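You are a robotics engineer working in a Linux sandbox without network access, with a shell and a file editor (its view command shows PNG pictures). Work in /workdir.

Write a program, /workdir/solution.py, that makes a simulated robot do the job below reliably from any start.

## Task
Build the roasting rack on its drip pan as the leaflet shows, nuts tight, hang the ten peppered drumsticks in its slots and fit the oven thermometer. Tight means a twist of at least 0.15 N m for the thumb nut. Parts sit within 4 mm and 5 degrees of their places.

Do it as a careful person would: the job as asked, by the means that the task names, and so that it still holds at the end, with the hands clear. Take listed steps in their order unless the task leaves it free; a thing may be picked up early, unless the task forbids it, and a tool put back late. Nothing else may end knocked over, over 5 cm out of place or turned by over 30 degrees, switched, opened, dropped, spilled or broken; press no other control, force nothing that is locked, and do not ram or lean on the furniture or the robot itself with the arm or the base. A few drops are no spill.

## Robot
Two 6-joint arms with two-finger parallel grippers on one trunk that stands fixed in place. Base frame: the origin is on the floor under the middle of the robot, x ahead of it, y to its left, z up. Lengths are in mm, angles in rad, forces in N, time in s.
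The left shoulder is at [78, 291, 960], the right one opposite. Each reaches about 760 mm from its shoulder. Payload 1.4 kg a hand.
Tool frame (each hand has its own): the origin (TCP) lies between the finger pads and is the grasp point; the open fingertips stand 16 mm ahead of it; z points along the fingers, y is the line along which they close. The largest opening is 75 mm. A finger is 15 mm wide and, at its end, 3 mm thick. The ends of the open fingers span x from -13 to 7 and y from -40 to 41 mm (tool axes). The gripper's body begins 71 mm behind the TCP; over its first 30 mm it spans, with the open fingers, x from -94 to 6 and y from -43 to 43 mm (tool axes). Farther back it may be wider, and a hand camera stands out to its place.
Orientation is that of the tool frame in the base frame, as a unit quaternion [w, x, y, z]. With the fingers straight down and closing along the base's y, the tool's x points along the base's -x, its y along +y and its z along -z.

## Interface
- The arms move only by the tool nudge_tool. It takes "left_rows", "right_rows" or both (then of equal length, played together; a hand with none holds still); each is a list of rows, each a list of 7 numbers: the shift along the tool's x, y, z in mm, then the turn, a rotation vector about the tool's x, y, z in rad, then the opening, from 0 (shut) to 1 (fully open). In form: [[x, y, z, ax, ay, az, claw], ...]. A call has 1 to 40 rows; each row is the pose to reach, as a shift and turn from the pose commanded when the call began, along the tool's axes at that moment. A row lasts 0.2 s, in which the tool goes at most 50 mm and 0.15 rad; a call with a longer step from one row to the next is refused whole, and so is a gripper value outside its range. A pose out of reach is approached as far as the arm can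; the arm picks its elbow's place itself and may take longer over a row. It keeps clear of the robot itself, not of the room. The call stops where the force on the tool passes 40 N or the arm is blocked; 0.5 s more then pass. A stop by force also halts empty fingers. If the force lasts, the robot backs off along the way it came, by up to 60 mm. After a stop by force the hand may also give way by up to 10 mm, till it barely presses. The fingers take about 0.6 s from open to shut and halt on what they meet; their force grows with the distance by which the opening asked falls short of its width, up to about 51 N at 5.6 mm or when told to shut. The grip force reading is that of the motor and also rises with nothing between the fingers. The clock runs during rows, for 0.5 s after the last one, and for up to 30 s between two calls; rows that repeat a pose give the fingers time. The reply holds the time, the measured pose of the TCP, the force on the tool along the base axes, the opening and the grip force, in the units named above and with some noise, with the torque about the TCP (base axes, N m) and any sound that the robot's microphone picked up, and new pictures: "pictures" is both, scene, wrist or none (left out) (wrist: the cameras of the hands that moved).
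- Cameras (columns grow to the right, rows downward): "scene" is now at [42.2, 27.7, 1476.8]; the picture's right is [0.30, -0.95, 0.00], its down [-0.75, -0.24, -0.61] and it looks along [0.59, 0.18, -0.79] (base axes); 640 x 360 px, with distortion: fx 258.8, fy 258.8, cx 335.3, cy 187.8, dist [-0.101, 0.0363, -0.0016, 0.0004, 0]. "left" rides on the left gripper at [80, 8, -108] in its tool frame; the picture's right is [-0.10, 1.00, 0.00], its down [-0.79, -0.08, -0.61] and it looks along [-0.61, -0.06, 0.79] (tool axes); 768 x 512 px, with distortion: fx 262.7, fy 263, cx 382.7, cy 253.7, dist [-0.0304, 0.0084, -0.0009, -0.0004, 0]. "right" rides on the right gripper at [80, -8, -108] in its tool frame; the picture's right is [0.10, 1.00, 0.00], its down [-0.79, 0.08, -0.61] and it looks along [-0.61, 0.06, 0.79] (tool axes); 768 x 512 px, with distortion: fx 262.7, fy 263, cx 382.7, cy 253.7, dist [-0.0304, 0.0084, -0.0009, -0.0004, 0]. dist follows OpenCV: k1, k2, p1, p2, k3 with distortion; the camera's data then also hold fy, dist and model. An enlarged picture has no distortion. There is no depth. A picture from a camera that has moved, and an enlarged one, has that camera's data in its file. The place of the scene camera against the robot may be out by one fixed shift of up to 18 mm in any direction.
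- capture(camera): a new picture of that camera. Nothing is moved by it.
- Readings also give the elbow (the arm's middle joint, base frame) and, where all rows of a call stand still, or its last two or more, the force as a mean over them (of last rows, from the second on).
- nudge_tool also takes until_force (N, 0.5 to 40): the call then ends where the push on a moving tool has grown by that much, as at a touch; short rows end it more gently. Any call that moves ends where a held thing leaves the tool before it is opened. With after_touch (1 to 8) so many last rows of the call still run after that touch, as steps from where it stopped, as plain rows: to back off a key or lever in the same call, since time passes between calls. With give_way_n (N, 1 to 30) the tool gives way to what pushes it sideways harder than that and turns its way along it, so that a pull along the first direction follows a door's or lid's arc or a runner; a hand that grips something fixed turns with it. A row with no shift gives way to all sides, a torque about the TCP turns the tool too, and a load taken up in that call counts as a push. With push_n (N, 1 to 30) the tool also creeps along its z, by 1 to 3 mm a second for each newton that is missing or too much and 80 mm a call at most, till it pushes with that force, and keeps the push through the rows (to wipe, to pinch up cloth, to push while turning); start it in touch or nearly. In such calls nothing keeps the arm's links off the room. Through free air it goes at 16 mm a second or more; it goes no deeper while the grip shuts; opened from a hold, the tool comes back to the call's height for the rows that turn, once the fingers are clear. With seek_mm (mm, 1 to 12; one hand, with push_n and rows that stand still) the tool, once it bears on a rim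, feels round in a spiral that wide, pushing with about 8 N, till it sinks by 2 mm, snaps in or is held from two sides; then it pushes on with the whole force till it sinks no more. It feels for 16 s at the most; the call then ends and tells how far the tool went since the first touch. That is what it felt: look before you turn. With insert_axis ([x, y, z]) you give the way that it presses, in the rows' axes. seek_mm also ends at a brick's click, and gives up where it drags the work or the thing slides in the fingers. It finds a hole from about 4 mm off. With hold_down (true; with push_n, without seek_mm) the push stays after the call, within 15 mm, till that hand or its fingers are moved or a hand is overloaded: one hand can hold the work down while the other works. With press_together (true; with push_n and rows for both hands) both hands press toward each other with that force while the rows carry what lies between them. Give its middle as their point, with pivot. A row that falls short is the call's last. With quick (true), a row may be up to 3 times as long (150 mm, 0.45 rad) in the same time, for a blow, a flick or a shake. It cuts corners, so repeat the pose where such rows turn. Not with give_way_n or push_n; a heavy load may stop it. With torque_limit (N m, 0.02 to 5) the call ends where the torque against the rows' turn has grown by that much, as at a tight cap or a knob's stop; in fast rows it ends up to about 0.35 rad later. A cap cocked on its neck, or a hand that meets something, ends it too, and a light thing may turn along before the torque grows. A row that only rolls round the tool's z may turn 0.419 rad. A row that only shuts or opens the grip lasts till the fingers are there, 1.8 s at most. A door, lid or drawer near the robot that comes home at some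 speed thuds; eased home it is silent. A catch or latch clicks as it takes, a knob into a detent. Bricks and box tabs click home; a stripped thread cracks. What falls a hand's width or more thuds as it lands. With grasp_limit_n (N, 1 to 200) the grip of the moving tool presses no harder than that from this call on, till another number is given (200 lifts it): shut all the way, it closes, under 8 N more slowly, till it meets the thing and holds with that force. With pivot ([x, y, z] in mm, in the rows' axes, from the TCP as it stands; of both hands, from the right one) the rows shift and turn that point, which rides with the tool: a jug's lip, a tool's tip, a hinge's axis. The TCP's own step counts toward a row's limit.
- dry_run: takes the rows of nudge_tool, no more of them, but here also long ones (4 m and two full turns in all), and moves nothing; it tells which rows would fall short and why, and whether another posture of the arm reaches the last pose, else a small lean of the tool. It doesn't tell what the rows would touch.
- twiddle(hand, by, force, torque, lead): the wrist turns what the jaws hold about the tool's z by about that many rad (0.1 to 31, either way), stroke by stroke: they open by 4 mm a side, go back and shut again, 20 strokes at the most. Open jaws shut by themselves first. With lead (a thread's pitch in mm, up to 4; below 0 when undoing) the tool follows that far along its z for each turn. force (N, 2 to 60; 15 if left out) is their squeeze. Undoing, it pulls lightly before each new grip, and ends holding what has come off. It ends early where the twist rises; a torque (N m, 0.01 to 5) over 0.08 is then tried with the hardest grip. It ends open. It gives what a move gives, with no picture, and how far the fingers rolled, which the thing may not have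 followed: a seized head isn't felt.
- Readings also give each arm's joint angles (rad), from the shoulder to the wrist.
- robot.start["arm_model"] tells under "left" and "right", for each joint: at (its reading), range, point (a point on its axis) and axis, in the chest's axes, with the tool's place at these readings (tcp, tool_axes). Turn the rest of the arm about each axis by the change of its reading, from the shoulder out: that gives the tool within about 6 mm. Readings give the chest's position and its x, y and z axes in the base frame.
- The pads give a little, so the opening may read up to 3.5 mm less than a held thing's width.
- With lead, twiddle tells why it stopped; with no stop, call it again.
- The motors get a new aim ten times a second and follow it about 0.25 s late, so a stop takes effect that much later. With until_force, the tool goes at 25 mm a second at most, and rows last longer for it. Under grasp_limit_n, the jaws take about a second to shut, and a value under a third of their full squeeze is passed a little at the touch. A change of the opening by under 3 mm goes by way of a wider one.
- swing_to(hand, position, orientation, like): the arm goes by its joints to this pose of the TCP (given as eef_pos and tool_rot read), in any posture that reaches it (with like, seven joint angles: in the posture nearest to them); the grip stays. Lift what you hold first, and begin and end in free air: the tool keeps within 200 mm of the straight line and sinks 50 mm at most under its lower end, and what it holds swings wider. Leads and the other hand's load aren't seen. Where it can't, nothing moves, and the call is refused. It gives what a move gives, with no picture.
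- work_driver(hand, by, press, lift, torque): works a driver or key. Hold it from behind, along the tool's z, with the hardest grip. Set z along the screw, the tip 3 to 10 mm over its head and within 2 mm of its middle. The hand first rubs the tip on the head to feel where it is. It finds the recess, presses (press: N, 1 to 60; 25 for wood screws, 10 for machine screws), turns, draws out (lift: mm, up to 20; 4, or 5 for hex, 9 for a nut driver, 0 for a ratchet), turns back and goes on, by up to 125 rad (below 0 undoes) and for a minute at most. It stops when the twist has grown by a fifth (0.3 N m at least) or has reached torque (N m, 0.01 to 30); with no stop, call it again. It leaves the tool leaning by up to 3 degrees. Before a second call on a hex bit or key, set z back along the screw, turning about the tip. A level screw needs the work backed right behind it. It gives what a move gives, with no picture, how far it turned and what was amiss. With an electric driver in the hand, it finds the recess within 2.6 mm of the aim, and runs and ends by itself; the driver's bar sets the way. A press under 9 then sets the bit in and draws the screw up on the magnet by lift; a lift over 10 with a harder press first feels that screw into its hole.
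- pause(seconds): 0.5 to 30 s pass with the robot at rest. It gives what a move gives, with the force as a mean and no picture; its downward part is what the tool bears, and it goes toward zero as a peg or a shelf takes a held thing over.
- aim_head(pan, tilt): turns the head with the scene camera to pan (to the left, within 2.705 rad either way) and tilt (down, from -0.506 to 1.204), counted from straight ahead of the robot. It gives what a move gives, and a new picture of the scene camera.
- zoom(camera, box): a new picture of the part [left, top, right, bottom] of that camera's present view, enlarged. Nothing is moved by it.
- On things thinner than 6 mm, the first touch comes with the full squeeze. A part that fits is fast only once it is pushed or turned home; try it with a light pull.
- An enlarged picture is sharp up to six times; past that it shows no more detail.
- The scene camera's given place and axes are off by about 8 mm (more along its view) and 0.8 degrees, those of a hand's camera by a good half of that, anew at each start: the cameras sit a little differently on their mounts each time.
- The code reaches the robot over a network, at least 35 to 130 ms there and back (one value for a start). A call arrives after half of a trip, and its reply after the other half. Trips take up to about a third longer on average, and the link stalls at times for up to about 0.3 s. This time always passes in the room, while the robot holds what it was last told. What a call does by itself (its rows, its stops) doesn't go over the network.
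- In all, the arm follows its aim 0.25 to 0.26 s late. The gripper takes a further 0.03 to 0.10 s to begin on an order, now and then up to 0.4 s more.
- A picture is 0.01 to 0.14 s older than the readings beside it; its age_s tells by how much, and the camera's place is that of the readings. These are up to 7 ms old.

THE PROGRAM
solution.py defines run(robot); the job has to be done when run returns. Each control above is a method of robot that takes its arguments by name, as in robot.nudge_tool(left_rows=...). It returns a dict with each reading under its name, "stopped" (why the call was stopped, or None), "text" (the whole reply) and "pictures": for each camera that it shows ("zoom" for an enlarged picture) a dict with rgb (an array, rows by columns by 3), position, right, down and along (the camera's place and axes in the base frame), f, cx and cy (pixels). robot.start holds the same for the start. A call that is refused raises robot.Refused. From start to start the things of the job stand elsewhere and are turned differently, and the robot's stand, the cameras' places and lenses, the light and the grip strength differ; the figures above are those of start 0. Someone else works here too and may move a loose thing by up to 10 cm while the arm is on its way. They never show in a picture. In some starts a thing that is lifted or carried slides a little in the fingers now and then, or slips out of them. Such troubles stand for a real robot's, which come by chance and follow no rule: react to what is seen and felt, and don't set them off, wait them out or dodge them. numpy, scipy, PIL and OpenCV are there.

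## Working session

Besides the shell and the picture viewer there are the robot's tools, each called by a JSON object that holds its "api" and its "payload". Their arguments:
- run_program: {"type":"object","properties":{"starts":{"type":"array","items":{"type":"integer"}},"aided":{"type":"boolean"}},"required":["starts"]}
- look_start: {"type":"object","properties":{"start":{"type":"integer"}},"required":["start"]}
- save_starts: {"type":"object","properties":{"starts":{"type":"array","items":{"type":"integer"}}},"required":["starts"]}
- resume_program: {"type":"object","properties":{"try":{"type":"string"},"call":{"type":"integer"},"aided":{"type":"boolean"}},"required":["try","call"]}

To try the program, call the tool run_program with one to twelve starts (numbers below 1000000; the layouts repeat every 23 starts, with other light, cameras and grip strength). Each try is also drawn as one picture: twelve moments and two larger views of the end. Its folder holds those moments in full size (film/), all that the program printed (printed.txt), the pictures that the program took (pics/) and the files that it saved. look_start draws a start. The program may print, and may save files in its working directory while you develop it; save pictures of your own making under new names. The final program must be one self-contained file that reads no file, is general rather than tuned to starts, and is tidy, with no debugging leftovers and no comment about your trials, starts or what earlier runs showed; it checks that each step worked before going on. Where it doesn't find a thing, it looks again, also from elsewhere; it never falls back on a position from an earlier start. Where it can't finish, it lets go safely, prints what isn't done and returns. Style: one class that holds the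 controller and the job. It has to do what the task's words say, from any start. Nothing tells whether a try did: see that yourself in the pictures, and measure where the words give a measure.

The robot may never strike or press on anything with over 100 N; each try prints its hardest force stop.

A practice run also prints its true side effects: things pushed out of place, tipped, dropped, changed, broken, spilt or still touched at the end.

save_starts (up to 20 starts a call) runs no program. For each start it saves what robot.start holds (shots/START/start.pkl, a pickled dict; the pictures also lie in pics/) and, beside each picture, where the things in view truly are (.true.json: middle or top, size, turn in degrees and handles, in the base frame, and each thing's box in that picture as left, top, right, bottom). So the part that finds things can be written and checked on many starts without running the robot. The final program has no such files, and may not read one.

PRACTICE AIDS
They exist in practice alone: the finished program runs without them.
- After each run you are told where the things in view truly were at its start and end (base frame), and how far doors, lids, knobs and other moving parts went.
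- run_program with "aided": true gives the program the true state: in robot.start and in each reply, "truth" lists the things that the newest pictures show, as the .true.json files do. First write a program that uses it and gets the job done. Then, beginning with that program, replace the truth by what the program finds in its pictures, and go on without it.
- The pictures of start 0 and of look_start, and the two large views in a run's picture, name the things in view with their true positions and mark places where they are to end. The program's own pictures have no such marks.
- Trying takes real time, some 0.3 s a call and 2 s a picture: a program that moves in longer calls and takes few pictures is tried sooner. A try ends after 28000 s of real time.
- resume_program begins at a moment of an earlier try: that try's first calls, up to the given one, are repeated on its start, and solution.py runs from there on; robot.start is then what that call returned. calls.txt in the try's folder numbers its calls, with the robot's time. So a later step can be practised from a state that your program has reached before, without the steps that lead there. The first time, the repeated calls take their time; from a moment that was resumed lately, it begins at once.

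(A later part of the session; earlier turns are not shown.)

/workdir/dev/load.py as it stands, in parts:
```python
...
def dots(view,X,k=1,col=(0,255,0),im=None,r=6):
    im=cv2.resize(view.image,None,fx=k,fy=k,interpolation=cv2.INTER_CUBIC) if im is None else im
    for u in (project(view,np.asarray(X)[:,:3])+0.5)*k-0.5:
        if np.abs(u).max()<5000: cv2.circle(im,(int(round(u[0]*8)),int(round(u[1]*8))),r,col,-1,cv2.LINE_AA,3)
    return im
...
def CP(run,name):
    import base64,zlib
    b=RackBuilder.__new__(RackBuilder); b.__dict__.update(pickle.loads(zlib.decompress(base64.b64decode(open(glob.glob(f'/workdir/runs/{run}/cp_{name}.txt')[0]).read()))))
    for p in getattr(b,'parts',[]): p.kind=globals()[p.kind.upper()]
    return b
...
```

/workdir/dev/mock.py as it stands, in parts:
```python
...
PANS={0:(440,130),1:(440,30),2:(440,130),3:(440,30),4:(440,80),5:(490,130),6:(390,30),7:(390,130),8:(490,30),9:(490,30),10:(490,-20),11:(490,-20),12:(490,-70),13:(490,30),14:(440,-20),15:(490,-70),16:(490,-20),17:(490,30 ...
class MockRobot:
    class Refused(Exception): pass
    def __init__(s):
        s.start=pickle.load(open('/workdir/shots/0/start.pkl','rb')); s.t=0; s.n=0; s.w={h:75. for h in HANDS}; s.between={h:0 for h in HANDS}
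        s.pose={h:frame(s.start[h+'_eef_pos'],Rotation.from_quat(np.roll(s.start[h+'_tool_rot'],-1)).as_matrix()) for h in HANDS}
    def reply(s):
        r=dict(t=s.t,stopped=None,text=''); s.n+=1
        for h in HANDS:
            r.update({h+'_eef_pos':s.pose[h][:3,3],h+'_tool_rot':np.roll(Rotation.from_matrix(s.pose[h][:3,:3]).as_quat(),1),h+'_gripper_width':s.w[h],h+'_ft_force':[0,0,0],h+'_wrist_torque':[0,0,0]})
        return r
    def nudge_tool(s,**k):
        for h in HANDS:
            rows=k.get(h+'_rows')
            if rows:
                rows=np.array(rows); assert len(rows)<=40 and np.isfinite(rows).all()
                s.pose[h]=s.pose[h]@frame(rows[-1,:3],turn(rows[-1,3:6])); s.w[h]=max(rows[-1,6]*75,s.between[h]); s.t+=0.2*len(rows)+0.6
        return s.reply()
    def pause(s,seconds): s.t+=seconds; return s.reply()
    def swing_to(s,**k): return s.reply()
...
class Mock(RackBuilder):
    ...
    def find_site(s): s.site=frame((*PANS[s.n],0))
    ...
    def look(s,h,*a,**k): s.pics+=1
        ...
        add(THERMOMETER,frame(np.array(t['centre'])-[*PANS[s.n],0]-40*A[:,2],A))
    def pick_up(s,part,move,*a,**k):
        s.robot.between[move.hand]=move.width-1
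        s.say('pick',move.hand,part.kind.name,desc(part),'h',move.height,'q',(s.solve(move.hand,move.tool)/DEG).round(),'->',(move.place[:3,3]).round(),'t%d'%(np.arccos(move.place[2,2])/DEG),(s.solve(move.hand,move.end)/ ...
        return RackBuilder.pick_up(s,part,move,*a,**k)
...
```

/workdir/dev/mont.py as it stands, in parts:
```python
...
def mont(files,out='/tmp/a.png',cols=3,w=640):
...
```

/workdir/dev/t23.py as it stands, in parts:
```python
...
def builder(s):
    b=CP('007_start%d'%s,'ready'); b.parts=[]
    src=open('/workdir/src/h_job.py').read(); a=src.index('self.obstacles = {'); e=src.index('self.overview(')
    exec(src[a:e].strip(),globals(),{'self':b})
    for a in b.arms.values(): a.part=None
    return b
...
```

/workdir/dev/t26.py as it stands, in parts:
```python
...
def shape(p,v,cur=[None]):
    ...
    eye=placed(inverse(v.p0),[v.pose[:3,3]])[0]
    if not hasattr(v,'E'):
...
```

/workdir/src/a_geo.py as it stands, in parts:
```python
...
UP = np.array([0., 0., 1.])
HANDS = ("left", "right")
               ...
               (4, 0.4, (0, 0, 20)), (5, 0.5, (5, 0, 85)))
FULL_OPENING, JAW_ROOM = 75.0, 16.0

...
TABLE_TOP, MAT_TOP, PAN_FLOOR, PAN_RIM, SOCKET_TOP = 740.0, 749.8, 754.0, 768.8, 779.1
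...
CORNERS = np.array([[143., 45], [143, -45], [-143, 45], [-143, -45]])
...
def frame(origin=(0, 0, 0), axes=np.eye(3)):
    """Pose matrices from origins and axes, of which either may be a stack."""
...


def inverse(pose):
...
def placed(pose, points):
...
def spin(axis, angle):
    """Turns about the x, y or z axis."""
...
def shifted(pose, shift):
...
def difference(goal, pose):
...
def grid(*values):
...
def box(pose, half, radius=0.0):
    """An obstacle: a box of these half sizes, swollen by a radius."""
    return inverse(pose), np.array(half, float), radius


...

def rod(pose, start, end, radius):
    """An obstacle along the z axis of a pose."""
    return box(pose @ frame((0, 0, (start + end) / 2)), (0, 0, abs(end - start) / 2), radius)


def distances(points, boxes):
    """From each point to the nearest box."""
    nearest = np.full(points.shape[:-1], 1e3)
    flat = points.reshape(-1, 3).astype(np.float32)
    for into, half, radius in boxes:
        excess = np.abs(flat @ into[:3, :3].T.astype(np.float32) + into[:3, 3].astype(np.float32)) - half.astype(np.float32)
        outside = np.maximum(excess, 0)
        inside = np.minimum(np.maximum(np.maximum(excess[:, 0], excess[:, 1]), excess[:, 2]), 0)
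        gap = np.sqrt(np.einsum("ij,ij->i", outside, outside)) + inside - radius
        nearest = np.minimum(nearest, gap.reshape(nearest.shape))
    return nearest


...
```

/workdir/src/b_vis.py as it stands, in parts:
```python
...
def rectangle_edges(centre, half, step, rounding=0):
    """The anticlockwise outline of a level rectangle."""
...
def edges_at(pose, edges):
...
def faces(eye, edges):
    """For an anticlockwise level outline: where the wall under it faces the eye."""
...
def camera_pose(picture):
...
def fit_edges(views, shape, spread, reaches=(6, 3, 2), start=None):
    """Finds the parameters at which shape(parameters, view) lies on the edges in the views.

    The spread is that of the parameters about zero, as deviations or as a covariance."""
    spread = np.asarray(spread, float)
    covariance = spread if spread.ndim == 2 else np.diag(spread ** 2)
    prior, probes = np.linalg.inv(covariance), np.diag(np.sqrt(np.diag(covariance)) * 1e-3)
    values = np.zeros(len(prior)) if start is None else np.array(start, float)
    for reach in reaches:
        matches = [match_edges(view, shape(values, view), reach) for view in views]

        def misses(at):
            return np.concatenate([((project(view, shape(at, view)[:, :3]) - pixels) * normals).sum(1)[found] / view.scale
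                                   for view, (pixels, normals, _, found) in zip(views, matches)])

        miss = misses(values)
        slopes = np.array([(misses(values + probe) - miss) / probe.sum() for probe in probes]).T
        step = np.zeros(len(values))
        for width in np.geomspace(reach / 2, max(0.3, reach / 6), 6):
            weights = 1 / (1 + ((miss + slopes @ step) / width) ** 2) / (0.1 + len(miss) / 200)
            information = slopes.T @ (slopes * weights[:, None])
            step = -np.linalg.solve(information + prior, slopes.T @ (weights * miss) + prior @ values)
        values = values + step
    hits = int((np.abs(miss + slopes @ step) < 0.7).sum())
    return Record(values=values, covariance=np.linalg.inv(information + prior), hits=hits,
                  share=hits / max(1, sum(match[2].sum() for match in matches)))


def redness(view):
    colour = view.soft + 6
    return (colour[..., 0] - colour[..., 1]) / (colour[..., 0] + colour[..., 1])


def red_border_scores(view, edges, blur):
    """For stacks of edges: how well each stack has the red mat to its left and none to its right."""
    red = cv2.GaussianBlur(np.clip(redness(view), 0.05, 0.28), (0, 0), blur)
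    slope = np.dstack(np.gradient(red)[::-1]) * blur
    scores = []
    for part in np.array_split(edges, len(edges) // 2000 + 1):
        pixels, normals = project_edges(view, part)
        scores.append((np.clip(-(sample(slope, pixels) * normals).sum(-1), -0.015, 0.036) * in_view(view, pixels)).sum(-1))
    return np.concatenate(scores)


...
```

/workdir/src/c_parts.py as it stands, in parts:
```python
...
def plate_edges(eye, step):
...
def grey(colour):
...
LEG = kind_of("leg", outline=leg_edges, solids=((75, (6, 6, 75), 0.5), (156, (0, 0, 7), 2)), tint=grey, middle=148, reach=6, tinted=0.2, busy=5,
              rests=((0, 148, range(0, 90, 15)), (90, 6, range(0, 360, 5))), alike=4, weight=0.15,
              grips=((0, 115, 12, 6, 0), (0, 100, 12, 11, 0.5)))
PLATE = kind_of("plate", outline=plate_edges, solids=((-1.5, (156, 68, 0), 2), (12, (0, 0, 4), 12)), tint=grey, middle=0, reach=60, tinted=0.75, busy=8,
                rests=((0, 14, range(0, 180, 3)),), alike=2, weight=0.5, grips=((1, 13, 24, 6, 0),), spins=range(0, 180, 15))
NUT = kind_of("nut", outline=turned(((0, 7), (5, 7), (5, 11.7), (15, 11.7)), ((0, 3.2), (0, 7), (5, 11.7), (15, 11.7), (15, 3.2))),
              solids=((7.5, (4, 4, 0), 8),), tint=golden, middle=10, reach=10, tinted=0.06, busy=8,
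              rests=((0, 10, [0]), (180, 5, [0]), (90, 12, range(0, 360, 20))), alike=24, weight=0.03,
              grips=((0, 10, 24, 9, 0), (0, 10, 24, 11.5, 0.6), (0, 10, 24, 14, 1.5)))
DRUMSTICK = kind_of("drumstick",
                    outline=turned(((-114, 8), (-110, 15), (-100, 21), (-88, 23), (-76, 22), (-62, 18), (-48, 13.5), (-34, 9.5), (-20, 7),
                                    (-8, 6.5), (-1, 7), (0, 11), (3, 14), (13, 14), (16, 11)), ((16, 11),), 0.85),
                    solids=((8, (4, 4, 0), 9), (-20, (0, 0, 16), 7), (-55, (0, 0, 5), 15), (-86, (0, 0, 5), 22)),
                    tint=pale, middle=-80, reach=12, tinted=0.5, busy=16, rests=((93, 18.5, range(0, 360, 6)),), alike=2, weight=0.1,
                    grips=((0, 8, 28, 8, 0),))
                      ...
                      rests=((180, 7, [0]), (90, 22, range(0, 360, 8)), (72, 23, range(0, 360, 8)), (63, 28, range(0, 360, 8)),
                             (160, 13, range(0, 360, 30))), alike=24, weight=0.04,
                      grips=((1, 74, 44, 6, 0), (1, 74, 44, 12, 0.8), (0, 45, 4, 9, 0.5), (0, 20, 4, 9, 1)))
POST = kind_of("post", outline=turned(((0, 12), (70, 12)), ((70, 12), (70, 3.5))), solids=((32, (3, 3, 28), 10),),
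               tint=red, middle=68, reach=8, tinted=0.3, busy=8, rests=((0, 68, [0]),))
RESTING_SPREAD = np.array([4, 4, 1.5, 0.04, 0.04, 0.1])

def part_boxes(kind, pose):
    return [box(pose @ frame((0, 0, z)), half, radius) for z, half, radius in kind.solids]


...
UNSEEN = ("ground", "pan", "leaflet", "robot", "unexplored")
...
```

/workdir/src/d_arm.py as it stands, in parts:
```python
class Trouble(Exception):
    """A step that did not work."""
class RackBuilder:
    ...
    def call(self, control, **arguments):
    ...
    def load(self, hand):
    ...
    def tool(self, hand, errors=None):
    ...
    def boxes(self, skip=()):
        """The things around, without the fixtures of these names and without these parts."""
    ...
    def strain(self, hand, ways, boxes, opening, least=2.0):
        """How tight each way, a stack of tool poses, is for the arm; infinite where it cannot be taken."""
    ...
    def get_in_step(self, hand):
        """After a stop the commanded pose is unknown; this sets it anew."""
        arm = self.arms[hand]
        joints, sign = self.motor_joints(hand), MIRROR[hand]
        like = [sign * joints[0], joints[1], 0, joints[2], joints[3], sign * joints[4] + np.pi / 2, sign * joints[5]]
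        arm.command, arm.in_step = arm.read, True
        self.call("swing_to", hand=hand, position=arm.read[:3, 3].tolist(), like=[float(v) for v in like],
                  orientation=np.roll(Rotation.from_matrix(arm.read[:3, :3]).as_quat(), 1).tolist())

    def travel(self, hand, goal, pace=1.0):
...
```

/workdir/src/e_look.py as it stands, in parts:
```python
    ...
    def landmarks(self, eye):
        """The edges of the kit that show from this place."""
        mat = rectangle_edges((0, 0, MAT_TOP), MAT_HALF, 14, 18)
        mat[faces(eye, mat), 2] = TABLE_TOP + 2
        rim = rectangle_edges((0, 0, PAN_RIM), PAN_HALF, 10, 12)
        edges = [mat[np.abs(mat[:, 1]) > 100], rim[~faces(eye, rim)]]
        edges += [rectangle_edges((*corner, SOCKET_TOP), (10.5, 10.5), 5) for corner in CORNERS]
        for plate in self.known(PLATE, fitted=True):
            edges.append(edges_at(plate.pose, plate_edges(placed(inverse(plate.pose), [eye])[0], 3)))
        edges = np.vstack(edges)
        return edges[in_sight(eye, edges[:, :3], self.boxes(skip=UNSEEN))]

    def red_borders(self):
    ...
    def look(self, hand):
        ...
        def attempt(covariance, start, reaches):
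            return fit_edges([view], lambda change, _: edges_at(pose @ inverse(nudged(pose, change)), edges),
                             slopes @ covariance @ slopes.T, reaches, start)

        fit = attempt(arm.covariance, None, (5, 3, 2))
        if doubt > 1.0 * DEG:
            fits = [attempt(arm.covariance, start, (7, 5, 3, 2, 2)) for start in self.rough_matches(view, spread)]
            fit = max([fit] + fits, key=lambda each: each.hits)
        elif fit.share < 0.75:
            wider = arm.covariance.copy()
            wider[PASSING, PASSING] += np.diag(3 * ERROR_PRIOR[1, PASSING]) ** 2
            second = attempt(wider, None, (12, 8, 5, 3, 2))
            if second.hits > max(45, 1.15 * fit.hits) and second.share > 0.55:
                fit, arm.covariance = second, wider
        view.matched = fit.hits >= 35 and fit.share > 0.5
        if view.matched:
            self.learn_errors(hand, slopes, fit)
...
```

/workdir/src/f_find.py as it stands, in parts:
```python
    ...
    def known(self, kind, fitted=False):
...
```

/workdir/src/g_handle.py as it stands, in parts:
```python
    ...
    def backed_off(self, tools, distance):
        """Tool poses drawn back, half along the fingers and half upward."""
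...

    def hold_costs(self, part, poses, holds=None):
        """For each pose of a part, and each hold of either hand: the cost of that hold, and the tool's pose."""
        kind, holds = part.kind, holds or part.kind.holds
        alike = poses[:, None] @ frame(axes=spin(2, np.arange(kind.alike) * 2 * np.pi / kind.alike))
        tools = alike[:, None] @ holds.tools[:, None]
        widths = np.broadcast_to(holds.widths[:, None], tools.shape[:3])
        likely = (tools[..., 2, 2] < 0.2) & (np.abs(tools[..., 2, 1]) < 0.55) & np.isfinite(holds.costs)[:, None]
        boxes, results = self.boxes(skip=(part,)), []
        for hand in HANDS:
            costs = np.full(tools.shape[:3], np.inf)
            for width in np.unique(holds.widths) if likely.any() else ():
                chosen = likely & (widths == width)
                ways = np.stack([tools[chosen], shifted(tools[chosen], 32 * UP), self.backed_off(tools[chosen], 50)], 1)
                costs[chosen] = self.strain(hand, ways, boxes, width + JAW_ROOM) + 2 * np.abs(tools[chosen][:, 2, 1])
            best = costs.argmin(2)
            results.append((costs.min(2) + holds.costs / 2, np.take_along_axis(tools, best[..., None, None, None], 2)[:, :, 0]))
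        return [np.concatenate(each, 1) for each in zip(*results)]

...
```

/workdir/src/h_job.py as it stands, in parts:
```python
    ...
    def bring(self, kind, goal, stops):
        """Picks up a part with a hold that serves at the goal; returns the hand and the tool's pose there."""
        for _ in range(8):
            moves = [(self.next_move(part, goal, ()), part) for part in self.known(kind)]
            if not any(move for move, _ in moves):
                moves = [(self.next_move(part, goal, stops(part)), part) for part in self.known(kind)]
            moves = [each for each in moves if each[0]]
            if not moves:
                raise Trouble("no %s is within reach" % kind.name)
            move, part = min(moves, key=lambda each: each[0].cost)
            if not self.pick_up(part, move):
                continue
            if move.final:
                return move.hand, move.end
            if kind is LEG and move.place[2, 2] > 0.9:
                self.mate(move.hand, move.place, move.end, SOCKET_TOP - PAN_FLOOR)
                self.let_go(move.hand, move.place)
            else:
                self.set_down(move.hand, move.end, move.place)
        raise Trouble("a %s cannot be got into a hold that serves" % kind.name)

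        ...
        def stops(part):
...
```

View /tmp/a.png

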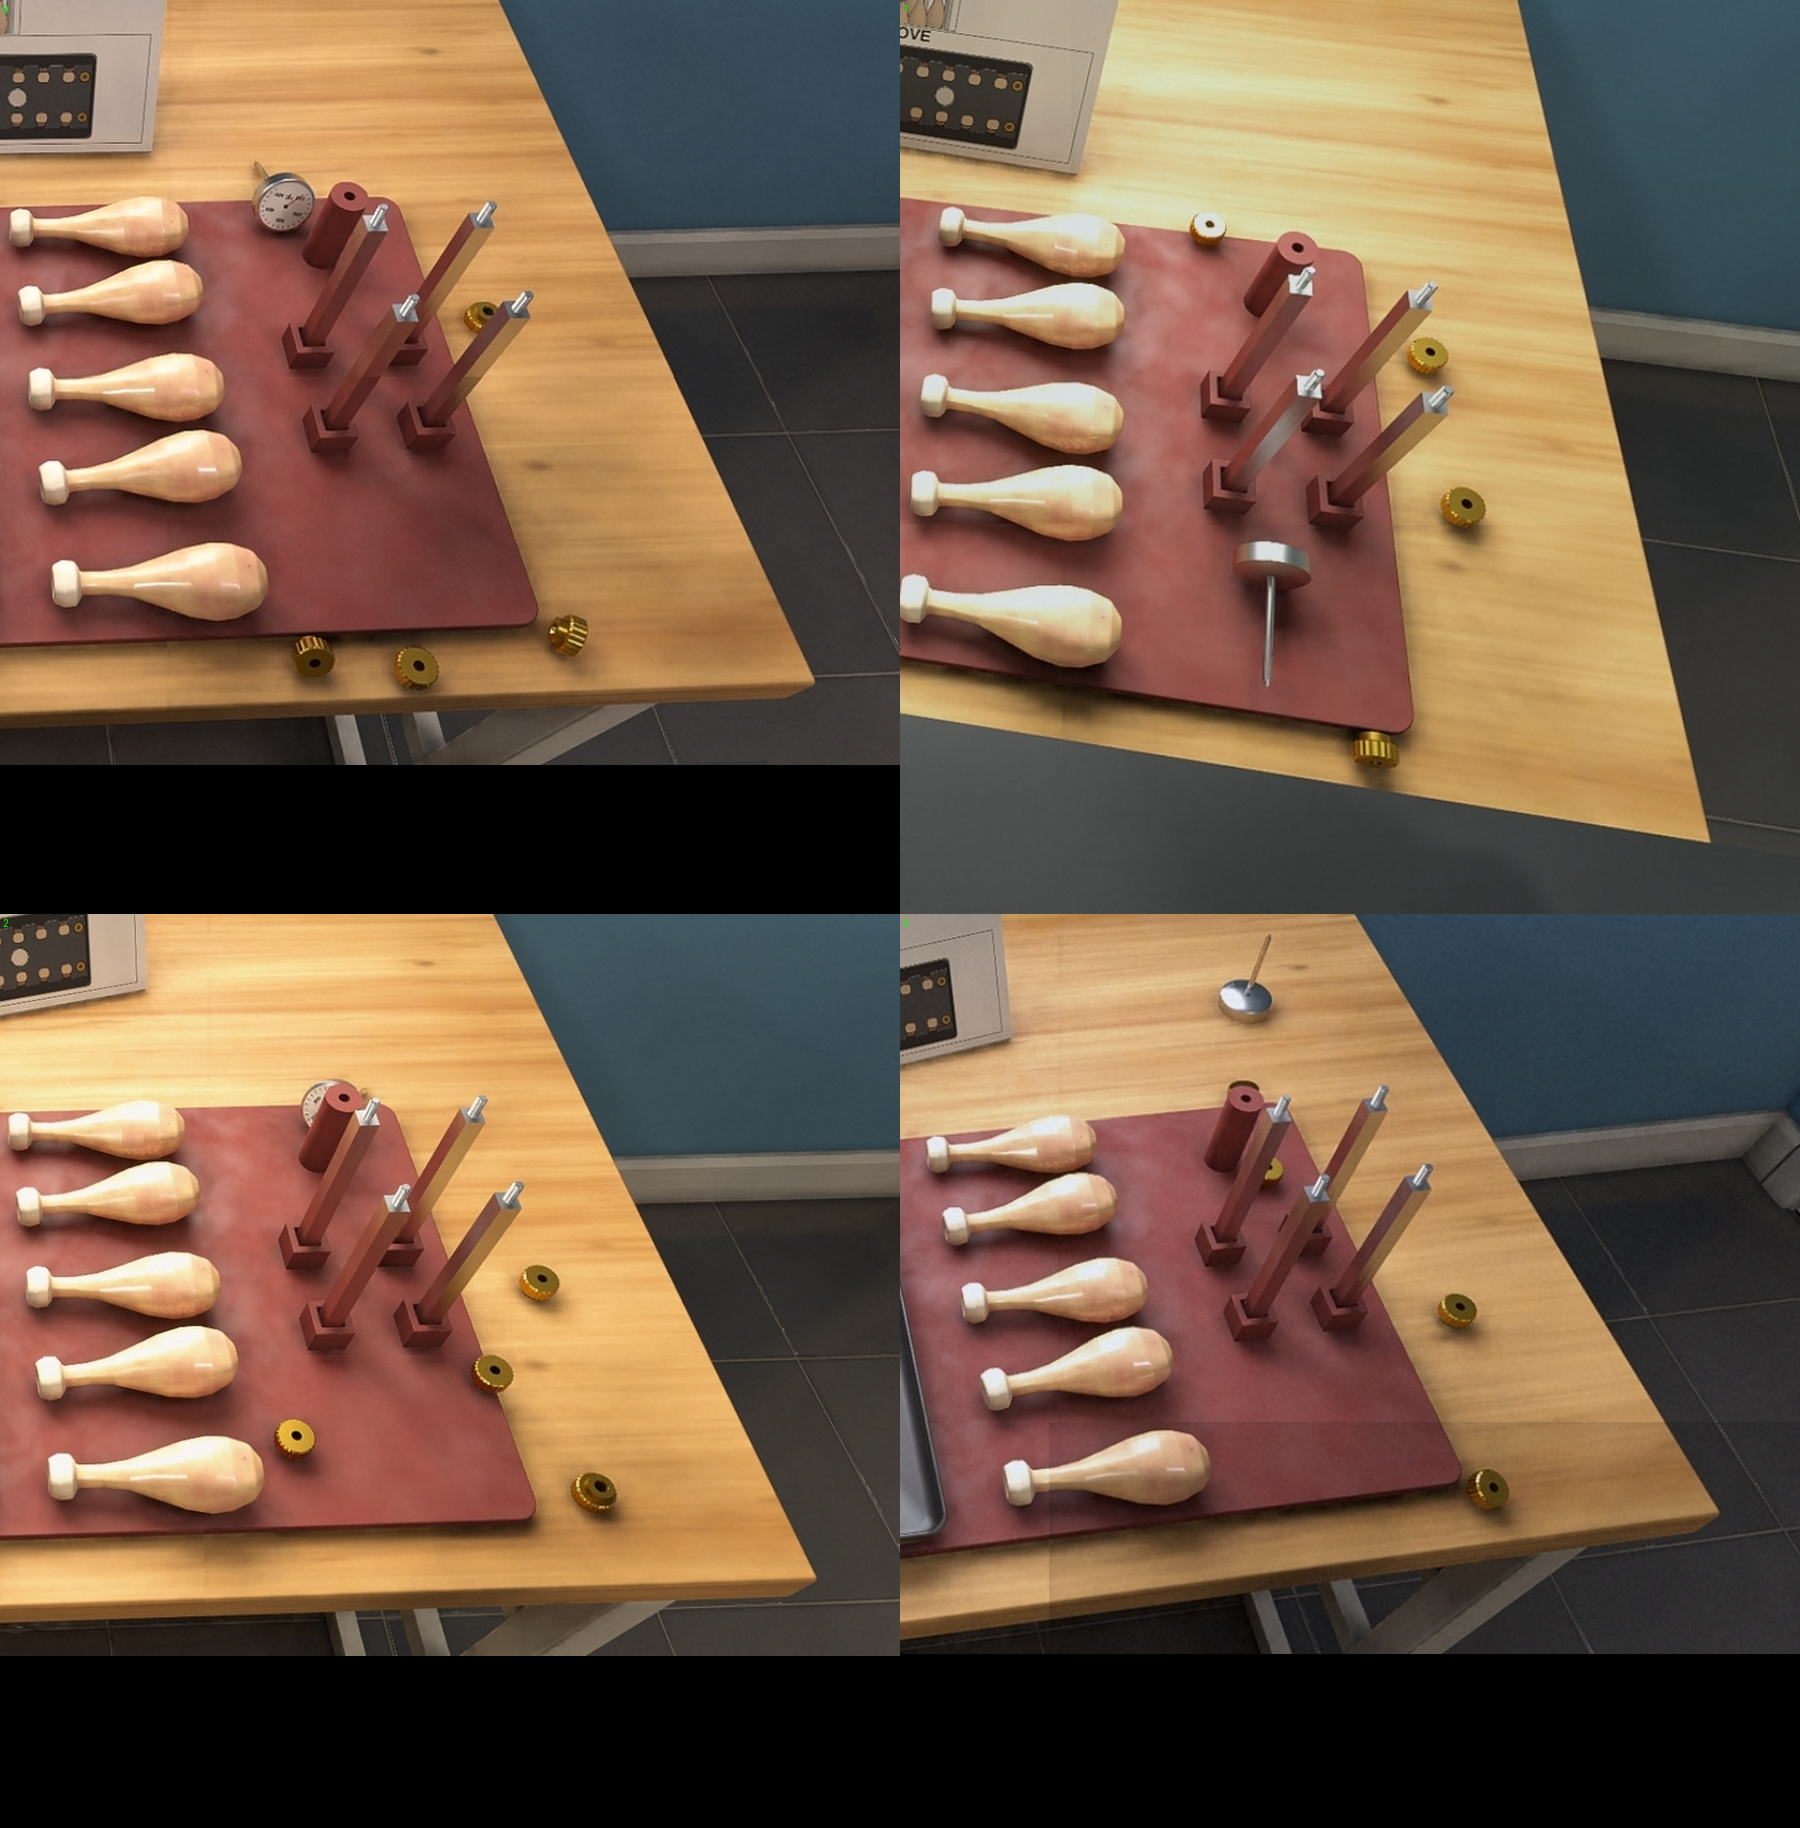

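```bash
cd /workdir/src; python - <<'E'
import re
def sub(f,a,b,cnt=1):
    s=open(f).read(); assert a in s,(f,a); open(f,'w').write(s.replace(a,b) if cnt==0 else s.replace(a,b,cnt))
sub('b_vis.py','''    colour = view.soft + 6
    return (colour[..., 0] - colour[..., 1]) / (colour[..., 0] + colour[..., 1])
''','''    """High on the mat; low on wood, which is more yellow, and on grey."""
    return np.log(view.soft + 6) @ np.float32([1, -2, 1])
''')
sub('b_vis.py','np.clip(redness(view), 0.05, 0.28)','np.clip(redness(view), 0.08, 0.31)')
sub('a_geo.py','''    return inverse(pose), np.array(half, float), radius
''','''    extent = np.abs(pose[:3, :3]) @ half + radius
    return Record(into=inverse(pose), half=np.array(half, float), radius=radius, low=pose[:3, 3] - extent, high=pose[:3, 3] + extent)
''')
s=open('a_geo.py').read(); i=s.index('def distances(')
s=s[:i]+'''def distances(points, boxes, most=75.0):
    """From each point, of a list or a stack of lists, to the nearest box."""
    nearest = np.full(points.shape[:-1], most)
    lists = points.reshape(-1, *points.shape[-2:])
    low, high = lists.min(0, initial=1e4) - most, lists.max(0, initial=-1e4) + most
    for each in boxes:
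        near = ((high > each.low) & (low < each.high)).all(1)
        if near.any():
            excess = np.abs(points[..., near, :] @ each.into[:3, :3].T + each.into[:3, 3]) - each.half
            outside, deepest = np.maximum(excess, 0), np.maximum(np.maximum(excess[..., 0], excess[..., 1]), excess[..., 2])
            gap = np.sqrt(np.einsum("...i,...i", outside, outside)) + np.minimum(deepest, 0) - each.radius
            nearest[..., near] = np.minimum(nearest[..., near], gap)
    return nearest


def in_sight(eye, points, boxes):
    """Which points no box hides from the eye."""
    if not len(boxes):
        return np.ones(len(points), bool)
    into, reach = np.array([each.into for each in boxes]), np.array([[each.half + each.radius] for each in boxes])
    start = placed(into, [eye])
    span = placed(into, points) - start + 1e-9
    first, second = (-reach - start) / span, (reach - start) / span
    enter, leave = np.minimum(first, second).max(2), np.maximum(first, second).min(2)
    return ~((enter < leave) & (leave > 0) & (enter < 1 - 4 / np.linalg.norm(span, axis=2))).any(0)
'''
open('a_geo.py','w').write(s)
sub('a_geo.py','''def rod(pose, start, end, radius):
    """An obstacle along the z axis of a pose."""
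    return box(pose @ frame((0, 0, (start + end) / 2)), (0, 0, abs(end - start) / 2), radius)


''','')
sub('c_parts.py','''((-114, 8), (-110, 15), (-100, 21), (-88, 23), (-76, 22), (-62, 18), (-48, 13.5), (-34, 9.5), (-20, 7),
                                    (-8, 6.5), (-1, 7), (0, 11), (3, 14), (13, 14), (16, 11)), ((16, 11),), 0.85),''','''((-114, 8), (-108, 16.7), (-98, 21.4), (-86, 23.4), (-74, 22.2), (-62, 18.7), (-48, 14), (-34, 9.5),
                                    (-22, 7.4), (-8, 6.9), (-1, 7), (0, 11), (3.5, 14.2), (11.7, 14.2), (16, 10.5)),
                                   ((-114, 8), (0, 11), (16, 10.5)), 0.855),''')
sub('c_parts.py','''def part_boxes(kind, pose):''','''def part_edges(kind, pose, eye, step):
    return edges_at(pose, kind.outline(placed(inverse(pose), [eye])[0], step))


def part_boxes(kind, pose):''')
sub('e_look.py','''        for plate in self.known(PLATE, fitted=True):
            edges.append(edges_at(plate.pose, plate_edges(placed(inverse(plate.pose), [eye])[0], 3)))
        edges = np.vstack(edges)
        return edges[in_sight(eye, edges[:, :3], self.boxes(skip=UNSEEN))]
''','''        edges = [each[in_sight(eye, each[:, :3], self.boxes(skip=UNSEEN))] for each in [np.vstack(edges)]]
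        for part in self.parts:
            if part.pose is not None and part.kind.landmark:
                outline = part_edges(part.kind, part.pose, eye, part.kind.landmark)
                edges.append(outline[in_sight(eye, outline[:, :3], self.boxes(skip=UNSEEN + (part,)))])
        return np.vstack(edges)
''')
sub('e_look.py','''        edges = [mat[np.abs(mat[:, 1]) > 100], rim[~faces(eye, rim)]]
        edges += [rectangle_edges((*corner, SOCKET_TOP), (10.5, 10.5), 5) for corner in CORNERS]
        edges = [each[in_sight(eye, each[:, :3], self.boxes(skip=UNSEEN))] for each in [np.vstack(edges)]]
''','''        sockets = [rectangle_edges((*corner, SOCKET_TOP), (10.5, 10.5), 5) for corner in CORNERS]
        fixed = np.vstack([mat[np.abs(mat[:, 1]) > 100], rim[~faces(eye, rim)]] + sockets)
        edges = [fixed[in_sight(eye, fixed[:, :3], self.boxes(skip=UNSEEN))]]
''')
sub('c_parts.py','alike=4, weight=0.15,','alike=4, weight=0.15, landmark=3,')
sub('c_parts.py','alike=2, weight=0.5,','alike=2, weight=0.5, landmark=3,')
sub('c_parts.py','alike=24, weight=0.03,','alike=24, weight=0.03, landmark=0,')
sub('c_parts.py','alike=2, weight=0.1,','alike=2, weight=0.1, landmark=12,')
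sub('c_parts.py','alike=24, weight=0.04,','alike=24, weight=0.04, landmark=0,')
sub('c_parts.py','rests=((0, 68, [0]),))','rests=((0, 68, [0]),), landmark=7)')
sub('d_arm.py','''        arm.command, arm.in_step = arm.read, True
        self.call("swing_to", hand=hand, position=arm.read[:3, 3].tolist(), like=[float(v) for v in like],
                  orientation=np.roll(Rotation.from_matrix(arm.read[:3, :3]).as_quat(), 1).tolist())
''','''        pose = arm.read
        try:
            self.call("swing_to", hand=hand, position=pose[:3, 3].tolist(), like=[float(v) for v in like],
                      orientation=np.roll(Rotation.from_matrix(pose[:3, :3]).as_quat(), 1).tolist())
            arm.command, arm.in_step = pose, True
        except self.robot.Refused:
            arm.in_step = False
''')
E
cd ../dev; cat > t28.py <<'E'
from load import *
from mock import PANS
import os
class Replay:
    class Refused(Exception): pass
    def __init__(s,run): s.run=run; s.start=pickle.load(open('/workdir/shots/0/start.pkl','rb')); s.file=None
    def pic(s,f):
        d=json.load(open(f[:-4]+'.json')); d['rgb']=cv2.imread(f)[...,::-1]; return d
    def capture(s,camera): return dict(pictures={camera:s.pic(s.file)})
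    def aim_head(s,**k): return s.capture('scene')
if __name__=='__main__':
  for n in map(int,sys.argv[1:]):
    run=f'/workdir/runs/010_start{n}'; r=Replay(run); r.start['pictures']={c:r.pic(f'{run}/pics/000_{c}.png') for c in('left','right')}
    b=RackBuilder(r)
    r.start=pickle.load(open(f'/workdir/shots/{n}/start.pkl','rb')); b=RackBuilder(r)
    r.file=sorted(glob.glob(run+'/pics/*scene.png'))[1]; f=b.find_site(); print(n,PANS[n],b.site[:3,3],f.hits,'%.2f'%f.share)
    cp=CP('010_start1','ready'); b.parts=[p for p in cp.parts if p.kind.landmark]; b.obstacles={}
    for h in HANDS:
        out=[]; t=time.time()
        for f in sorted(glob.glob(run+f'/pics/*_{h}.png'))[1:6]:
            r.file=f; a=b.arms[h]; a.read=camera_pose(r.pic(f))@inverse(a.mount); a.command=a.read; T=b.tool(h)
            le=b.learn_errors; info=[]
            b.learn_errors=lambda hand,sl,fit:(info.append('%d %.2f'%(fit.hits,fit.share)),le(hand,sl,fit))
            v=b.look(h); b.learn_errors=le; out.append('%s %s'%(info,difference(b.tool(h),T)[:3].round().astype(int)))
        print('  ',h,*out,'%.0fs'%(time.time()-t))
E
python t28.py 1 3 4 5 6 7 9 10 12
```

```text
1 (440, 30) [438.74  32.07   0.  ] 220 0.74
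   left ['357 0.66'] [-3  6  2] ['288 0.67'] [-3 -1  0] ['500 0.65'] [ 4 -1  0] [] [0 0 0] ['354 0.69'] [ 2 -2 -2] 3s
   right ['351 0.73'] [ 0 11 -1] ['278 0.64'] [ 0  0 -1] ['504 0.68'] [ 0 -1 -1] ['171 0.59'] [0 1 0] ['313 0.73'] [0 0 0] 3s
3 (440, 30) [441.07  23.68   0.  ] 203 0.68
   left ['297 0.69'] [  6 -11  -2] ['308 0.71'] [-6  2 -1] ['519 0.67'] [3 2 0] ['175 0.52'] [ 0 -1 -1] ['363 0.67'] [ 0 -1  2] 3s
   right ['373 0.73'] [ 9 -1 -2] ['293 0.65'] [ 0 -1  0] ['535 0.70'] [1 0 0] ['163 0.60'] [-1  0  1] ['440 0.70'] [ 0 -1  4] 3s
4 (440, 80) [438.01  91.19   0.  ] 186 0.63
   left ['364 0.60'] [-2  6  2] ['283 0.64'] [-1  0  0] ['491 0.64'] [-1  1  0] ['138 0.51'] [ 0  0 -3] ['284 0.57'] [0 0 0] 3s
   right ['328 0.70'] [ 7 10 -1] ['309 0.64'] [0 1 0] ['492 0.72'] [0 1 0] ['196 0.59'] [0 1 1] ['302 0.69'] [0 0 0] 3s
5 (490, 130) [484.83 142.36   0.  ] 184 0.69
   left ['436 0.63'] [ 2  8 -1] ['294 0.65'] [-6 -2  0] ['438 0.66'] [ 0 -1  0] ['162 0.66'] [ 1 -1  0] ['293 0.51'] [0 1 0] 3s
   right ['329 0.60'] [ 0 -5  4] ['293 0.55'] [2 4 1] ['426 0.70'] [4 2 1] ['247 0.60'] [-2  2 -3] ['318 0.58'] [2 0 0] 3s
6 (390, 30) [393.42  48.92   0.  ] 226 0.76
   left ['295 0.65'] [ 7 14 -1] ['244 0.60'] [-5  2 -1] ['505 0.59'] [2 4 0] [] [0 0 0] ['236 0.57'] [ 0  0 -1] 3s
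   right 0s
7 (390, 130) [404.8  112.76   0.  ] 173 0.65
   left ['306 0.52'] [ 16 -24   3] ['230 0.57'] [-3 -1 -1] ['442 0.57'] [2 0 0] ['106 0.53'] [ 0  1 -1] ['236 0.51'] [0 0 1] 4s
   right ['362 0.70'] [22 -6  1] ['327 0.62'] [-2 -1 -2] ['525 0.71'] [ 1 -4  0] ['185 0.63'] [-1  1  1] ['386 0.67'] [ 1 -1  2] 3s
9 (490, 30) [476.54  22.53   0.  ] 197 0.66
   left ['365 0.73'] [-7 -9  0] ['315 0.73'] [-4  0 -1] ['493 0.68'] [2 1 0] [] [0 0 0] ['376 0.75'] [ 1 -1  0] 3s
   right ['325 0.60'] [-4  1  1] ['269 0.52'] [-4 -4 -1] ['450 0.69'] [-3  1 -1] [] [0 0 1] ['286 0.64'] [0 0 0] 3s
10 (490, -20) [485.01 -27.62   0.  ] 228 0.77
   left ['359 0.74'] [  0 -15  -4] ['311 0.68'] [-5  1  0] ['493 0.70'] [ 2 -1 -1] ['224 0.55'] [ 0 -1  1] ['271 0.58'] [0 0 0] 3s
   right ['447 0.73'] [ 5 -7 -4] ['313 0.63'] [-1 -1 -1] ['535 0.72'] [ 2 -3  0] ['166 0.61'] [0 1 3] ['414 0.73'] [0 0 4] 2s
12 (490, -70) [487.71 -60.87   0.  ] 233 0.78
   left [] [0 0 0] [] [0 0 0] ['506 0.72'] [ 2  0 -6] ['214 0.51'] [-5 -2  0] ['309 0.67'] [0 3 5] 5s
   right ['389 0.74'] [-2 15  2] ['294 0.60'] [ 0 -2  0] ['516 0.72'] [3 1 0] ['185 0.63'] [-1  1 -1] ['342 0.75'] [ 0 -1  0] 3s
```

```bash
cd /workdir/src; cat > /workdir/dev/ed.py <<'E'
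def sub(f,a,b,cnt=1):
    f='/workdir/src/'+f if '/' not in f else f
    s=open(f).read(); assert a in s,(f,a); open(f,'w').write(s.replace(a,b) if cnt==0 else s.replace(a,b,cnt))
def swap(f,start,end,new):
    f='/workdir/src/'+f if '/' not in f else f
    s=open(f).read(); i=s.index(start); j=s.index(end,i+1) if end else len(s); open(f,'w').write(s[:i]+new+s[j:])
E
cd ../dev; python - <<'E'
from ed import *
sub('c_parts.py','alike=4, weight=0.15, landmark=3,','alike=4, weight=0.15, landmark=1,')
sub('c_parts.py','alike=2, weight=0.5, landmark=3,','alike=2, weight=0.5, landmark=1,')
sub('c_parts.py','landmark=12','landmark=5'); sub('c_parts.py','landmark=7','landmark=3')
sub('e_look.py','part_edges(part.kind, part.pose, eye, part.kind.landmark)','part_edges(part.kind, part.pose, eye, 4)[::1 if part.fitted else part.kind.landmark]')
sub('b_vis.py','slopes @ step) < 0.7).sum())','slopes @ step) < 0.9).sum())')
sub('e_look.py','''        elif fit.share < 0.75:''','''        elif fit.share < 0.72:''')
swap('g_handle.py','    def hold_costs','    def pick_up','''    def hold_costs(self, part, poses):
        """For each pose of a part, and each hold of either hand: the cost of that hold, and the tool's pose."""
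        kind, holds = part.kind, part.kind.holds
        alike = poses[:, None] @ frame(axes=spin(2, np.arange(kind.alike) * 2 * np.pi / kind.alike))
        tools = alike[:, None] @ holds.tools[:, None]
        widths = np.broadcast_to(holds.widths[:, None], tools.shape[:3])
        likely = (tools[..., 2, 2] < -0.1) & (np.abs(tools[..., 2, 1]) < 0.55) & np.isfinite(holds.costs)[:, None]
        # The camera has to look down on the work, and level jaws are best.
        awkward = 30 * np.maximum(tools[..., 2, :3] @ CAMERA_AXIS + 0.4, 0) ** 2 + 2 * np.abs(tools[..., 2, 1])
        boxes, results = self.boxes(skip=(part,)), []
        for hand in HANDS:
            costs = np.full(tools.shape[:3], np.inf)
            for k, width in zip(*grid(np.arange(len(poses)), np.unique(holds.widths))):
                chosen = likely[k] & (widths[k] == width)
                if chosen.any():
                    ways = np.stack([tools[k, chosen], shifted(tools[k, chosen], 32 * UP), self.backed_off(tools[k, chosen], 50)], 1)
                    costs[k, chosen] = self.strain(hand, ways, boxes, width + JAW_ROOM) + awkward[k, chosen]
            best = costs.argmin(2)
            results.append((costs.min(2) + holds.costs / 2, np.take_along_axis(tools, best[..., None, None, None], 2)[:, :, 0]))
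        return [np.concatenate(each, 1) for each in zip(*results)]

    def next_move(self, part, goal, stops):
        """The first move on a part's way to a goal: the hand, its hold and pose, and where the part goes next.

        Where no one hold serves well from here to the goal, the part is set down at stops and taken anew."""
        holds = part.kind.holds
        (taking,), (tools,) = self.hold_costs(part, part.pose[None])
        (onward,), (ends,) = self.hold_costs(part, goal[None])
        places, final = np.repeat(goal[None], len(onward), 0), np.ones(len(onward), bool)
        if len(stops) and taking.min() + onward.min() + 2 * REGRASP_COST < (taking + onward).min():
            costs, halts = self.hold_costs(part, stops)
            # A part that is set down one step off its resting tilt settles by itself.
            runs = np.arange(len(onward)).reshape(-1, 36)
            steps = np.array([np.roll(runs, step, 1).ravel() for step in (0, 1, -1)])
            for _ in range(3):
                setting = costs[:, steps] + np.array([0, 3, 3])[:, None] + (costs + onward).min(1)[:, None, None] + REGRASP_COST
                stop, step = np.divmod(setting.reshape(-1, len(onward)).argmin(0), 3)
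                better = np.flatnonzero(setting.min((0, 1)) < onward)
                onward[better], places[better], final[better] = setting.min((0, 1))[better], stops[stop[better]], False
                ends[better] = halts[stop[better], steps[step[better], better]]
        best = np.argmin(taking + onward)
        hand, k = divmod(best, len(holds.costs))
        return Record(part=part, hand=HANDS[hand], tool=tools[best], height=holds.heights[k], width=holds.widths[k],
                      end=ends[best], place=places[best], final=final[best], cost=taking[best] + onward[best])

''')
sub('a_geo.py','FULL_OPENING, JAW_ROOM = 75.0, 16.0','FULL_OPENING, JAW_ROOM, REGRASP_COST = 75.0, 16.0, 1.5\nCAMERA_AXIS = np.array([-0.61, 0, 0.79])')
sub('h_job.py','''            moves = [(self.next_move(part, goal, ()), part) for part in self.known(kind)]
            if not any(move for move, _ in moves):
                moves = [(self.next_move(part, goal, stops(part)), part) for part in self.known(kind)]
            moves = [each for each in moves if each[0]]
            if not moves:
                raise Trouble("no %s is within reach" % kind.name)
            move, part = min(moves, key=lambda each: each[0].cost)
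            if not self.pick_up(part, move):''','''            move = min((self.next_move(part, goal, stops(part)) for part in self.known(kind)), key=lambda each: each.cost, default=None)
            if move is None or move.cost == np.inf:
                raise Trouble("no %s is within reach" % kind.name)
            if not self.pick_up(move.part, move):''')
E
python t28.py 12 7 9; sed -i 's/^class MockRobot:/class MockRobot:/' mock.py; python mock.py 1 5 10 12 7 6
```

```text
12 (490, -70) [487.71 -60.87   0.  ] 247 0.83
   left [] [0 0 0] [] [0 0 0] ['394 0.78'] [ 1  1 -7] ['207 0.64'] [-3 -1 -2] ['224 0.72'] [0 2 4] 6s
   right ['278 0.79'] [-3 16  2] ['218 0.66'] [ 0 -2  0] ['409 0.78'] [2 0 0] ['157 0.74'] [-1  1  0] ['254 0.81'] [ 0 -1  0] 4s
7 (390, 130) [404.8  112.76   0.  ] 181 0.68
   left ['262 0.59'] [ 16 -23   2] ['189 0.66'] [-2 -1 -1] ['344 0.65'] [1 0 0] ['99 0.72'] [ 0  0 -1] ['220 0.61'] [0 0 0] 3s
   right ['267 0.76'] [21 -5  1] ['268 0.71'] [-2  1 -1] ['416 0.76'] [ 1 -5  0] ['179 0.79'] [0 1 0] ['285 0.72'] [ 0 -1  3] 4s
9 (490, 30) [476.54  22.53   0.  ] 207 0.70
   left ['261 0.77'] [-7 -9  0] ['239 0.79'] [-5  0 -1] ['394 0.75'] [3 1 0] ['158 0.52'] [ 0 -1 -2] ['263 0.83'] [0 0 1] 5s
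   right ['247 0.67'] [-5  1  2] ['216 0.61'] [-3 -4 -1] ['349 0.76'] [-3  1 -1] ['157 0.72'] [0 1 1] ['216 0.74'] [ 0  0 -1] 4s
1 (440, 30)
   [9s] pick right leg [ -35 -335  898] t0 h 115.0 q [ -1.  12. 117.  31.  -0.  -1.] -> [-143.  -45.  754.] t0 [ 48.  18. 107.  39. -13. -40.] 5.6
   [31s] pick left leg [-143  -45  902] t0 h 115.0 q [-48.  17. 111.  29.  19.  38.] -> [143.  45. 754.] t0 [-25.  56.  48.  48. -12. -22.] 2.4
   [60s] pick right leg [  30 -335  898] t0 h 115.0 q [ -1.  12. 125.   3.  -1.  -1.] -> [143. -45. 754.] t0 [33. 55. 54. 36. 20. 26.] 3.9
   [87s] pick right leg [  30 -400  898] t0 h 115.0 q [-10.  26.  97.  37.  -3. -10.] -> [-143.   45.  754.] t0 [ 56.  33.  86.  44. -11. -32.] 1.8
   [110s] pick right leg [ -35 -400  898] t0 h 115.0 q [-11.  22. 103.  45.  -2. -11.] -> [-143.  -45.  754.] t0 [ 52.  25.  97.  50.  -6. -38.] 1.8
   [133s] pick left plate [  0 365 764] t0 h 13.0 q [ 25.  56.  74.  63.  15. -48.] -> [  0.   0. 907.] t0 [-23.  39.  70.  68.  20. -99.] 3.1
   sim 159s calls 79 cpu 6s
5 (490, 130)
   [9s] pick right leg [ -35 -400  898] t0 h 115.0 q [  5.  22. 103.  35.   2.   4.] -> [-143.  -45.  754.] t0 [ 52.  42.  71.  51. -12. -36.] 6.4
   [32s] pick left leg [-143  -45  902] t0 h 100.0 q [-42.  11. 122.  24. -20. -38.] -> [143.  45. 754.] t0 [-13.  60.  43.  47.  -7. -12.] 3.1
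   [59s] pick right leg [  30 -400  898] t0 h 115.0 q [ 4. 36. 83. 42.  1.  4.] -> [-143.  -45.  754.] t0 [ 52.  42.  71.  51. -12. -36.] 7.5
   [88s] pick left leg [-143  -45  902] t0 h 115.0 q [-46.   6. 129.  15. -27. -38.] -> [143. -45. 754.] t0 [-23.  58.  49.  36. -15. -18.] 4.2
   [116s] pick right leg [  30 -335  898] t0 h 115.0 q [13. 30. 95. 26.  6. 11.] -> [-143.   45.  754.] t0 [ 56.  53.  54.  48. -16. -30.] 1.9
   [144s] pick right leg [ -35 -335  898] t0 h 115.0 q [ 14.  24. 100.  36.   5.  13.] -> [-143.  -45.  754.] t0 [ 52.  42.  71.  51. -12. -36.] 1.8
   [167s] pick left plate [  0 365 764] t0 h 13.0 q [ 12.  49.  86.  40. -20. 103.] -> [  0.   0. 907.] t0 [  -9.   37.   73.   66.   20. -100.] 3.3
   sim 200s calls 94 cpu 9s
10 (490, -20)
   [9s] pick right leg [  30 -335  898] t0 h 115.0 q [-7. 36. 82. 42. -2. -7.] -> [-143.  -45.  754.] t0 [ 41.  18. 107.  39.  13.  39.] 13.1
   [30s] pick left leg [-143  -45  902] t0 h 115.0 q [-42.  24. 111.   6.  35.  35.] -> [143.  45. 754.] t0 [-30.  57.  55.  22. -23. -21.] 9.8
   [59s] pick right leg [ -35 -335  898] t0 h 100.0 q [-10.  11. 129.   1.  -6.  -8.] -> [143. -45. 754.] t0 [25. 60. 47. 36. 16. 20.] 4.6
   [86s] pick right leg [  30 -400  898] t0 h 115.0 q [-15.  39.  76.  45.  -5. -14.] -> [-143.   45.  754.] t0 [ 47.  32.  88.  46. -13. -41.] 1.9
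   [109s] pick right leg [ -35 -400  898] t0 h 115.0 q [-18.  26.  98.  37.  -6. -17.] -> [-143.  -45.  754.] t0 [ 41.  18. 107.  39.  13.  39.] 1.8
   [131s] pick left plate [  0 365 764] t0 h 13.0 q [ 16.  32. 126. -18.  33.  34.] -> [  0.   0. 907.] t0 [-38.  27.  96.   7.  -6.  -5.] 9.7
   sim 157s calls 79 cpu 8s
12 (490, -70)
   [9s] pick right leg [ -35 -335  898] t0 h 115.0 q [-20.   9. 135. -12. -15. -13.] -> [143.  45. 754.] t0 [30. 57. 55. 22. 23. 21.] 9.6
   [29s] pick right leg [  30 -335  898] t0 h 115.0 q [-15.  24. 108.   9. -10. -12.] -> [143. -45. 754.] t0 [20. 54. 56. 32. 13. 16.] 3.9
   [51s] pick right leg [  30 -400  898] t0 h 115.0 q [-21.  43.  70.  48.  -7. -20.] -> [-143.   45.  754.] t0 [46. 24. 99. 43. 14. 44.] 1.9
   [73s] pick right leg [ -35 -400  898] t0 h 115.0 q [-24.  30.  92.  40.  -8. -23.] -> [-143.  -45.  754.] t0 [ 34.  12. 116.  36.  11.  33.] 1.8
   [96s] pick left plate [  0 365 764] t0 h 13.0 q [  8.  31. 130. -24.  28.  27.] -> [  0.   0. 907.] t0 [-43.  34.  85.  12. -10.  -8.] 9.6
   sim 121s calls 65 cpu 7s
7 (390, 130)
   [9s] pick left leg [ -35 -335  898] t0 h 115.0 q [-55.  52.  60.  33.  21.  28.] -> [143.  45. 754.] t0 [-18.  27. 102.  12. -11. -14.] 4.0
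   [34s] pick right leg [  30 -400  898] t0 h 115.0 q [  5.  15. 113.  32.   2.   5.] -> [-143.  -45.  754.] t0 [ 63.  29.  92.  41.  -9. -26.] 5.3
   [61s] pick left leg [-143  -45  902] t0 h 115.0 q [-42.  -5. 135.  28.  22.  44.] -> [143. -45. 754.] t0 [-27.  42.  74.  37. -13. -24.] 2.2
   [91s] pick right leg [ -35 -400  898] t0 h 115.0 q [  7.  -6. 139.  17.   3.   6.] -> [-143.   45.  754.] t0 [ 66.  39.  78.  35. -12. -21.] 1.8
   [119s] pick right leg [  30 -335  898] t0 h 115.0 q [ 16.  17. 110.  34.   5.  15.] -> [-143.  -45.  754.] t0 [ 63.  29.  92.  41.  -9. -26.] 1.7
   [142s] pick left plate [  0 365 764] t0 h 13.0 q [ 29.  36. 102.  34.   7.  44.] -> [  0.   0. 907.] t0 [-27.  23.  89.  59.  -2. -12.] 1.9
   sim 169s calls 80 cpu 6s
6 (390, 30)
   [9s] pick right leg [ -35 -335  898] t0 h 100.0 q [ -1. -13. 152.   1.  -1.  -1.] -> [143.  45. 754.] t0 [44. 62. 43. 44. 26. 36.] 5.1
   [30s] pick right leg [  30 -335  898] t0 h 115.0 q [ -1.   7. 125.  17.  -0.  -1.] -> [143. -45. 754.] t0 [34. 52. 55. 47. 16. 30.] 2.0
   [53s] pick right leg [  30 -400  898] t0 h 115.0 q [-12.  16. 111.  33.  -4. -11.] -> [-143.   45.  754.] t0 [ 62.  27.  95.  40.  -9. -26.] 1.7
   [75s] pick right leg [ -35 -400  898] t0 h 115.0 q [-13.  12. 116.  42.  -2. -13.] -> [-143.  -45.  754.] t0 [ 58.  19. 106.  47.  -5. -32.] 1.8
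   [99s] pick left plate [  0 365 764] t0 h 13.0 q [ 14.  29. 114.  29.   7.  44.] -> [  0.   0. 907.] t0 [-39.  36.  69.  66.  -2.  -9.] 2.2
   sim 126s calls 65 cpu 7s
```

```bash
cd /workdir/dev; python - <<'E'
from ed import *
sub('c_parts.py','grips=((1, 13, 24, 6, 0),)','grips=((1, 16, 24, 6, 0),)')
E
cat > t29.py <<'E'
from t28 import *
n=12; run=f'/workdir/runs/010_start{n}'; r=Replay(run); r.start=pickle.load(open(f'/workdir/shots/{n}/start.pkl','rb')); b=RackBuilder(r)
r.file=sorted(glob.glob(run+'/pics/*scene.png'))[1]; f=b.find_site(); cp=CP('010_start1','ready'); b.parts=[p for p in cp.parts if p.kind.landmark]; b.obstacles={}
h='left'; ims=[]
for f in sorted(glob.glob(run+f'/pics/*_{h}.png'))[1:3]:
    r.file=f; a=b.arms[h]; a.read=camera_pose(r.pic(f))@inverse(a.mount); a.command=a.read
    v=b.look(h); ims+=[dots(v,b.landmarks(v.pose[:3,3]),r=10),cv2.cvtColor(np.clip(redness(v)*500,0,255).astype(np.uint8),cv2.COLOR_GRAY2RGB)]
mont(ims,cols=2,w=700)
E
python t29.py; grep look ../runs/010_start12/log.txt | head -8
```

```text
[18 39s]   look left 93 0.87 [-3.5  3.2 -5. ] [-1.  -1.4  3.3]
[20 42s]   look left 85 0.94 [-0.4 -0.8 -1. ] [ 0.2  0.2 -0.1]
[22 46s]   look left 109 0.84 [1.9 1.1 0.7] [ 0.1 -0.1  0.1]
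[24 50s]   look left 81 0.86 [ 1.1 -0.1  2.2] [ 0.1 -0.2 -0.1]
[26 54s]   look left 95 0.89 [ 1.  -0.3  0.5] [ 0.4 -0.3  0. ]
[28 57s]   look left 93 0.83 [-0.4  0.1  0.7] [-0.  0. -0.]
[28 57s]   look left 387 0.92 [1.2 2.9 3. ] [ 0.2 -0.1 -0. ]
[32 67s]   look right 92 0.79 [-4.5 16.1  0.9] [ 1.8 -3.3  3.9]
```

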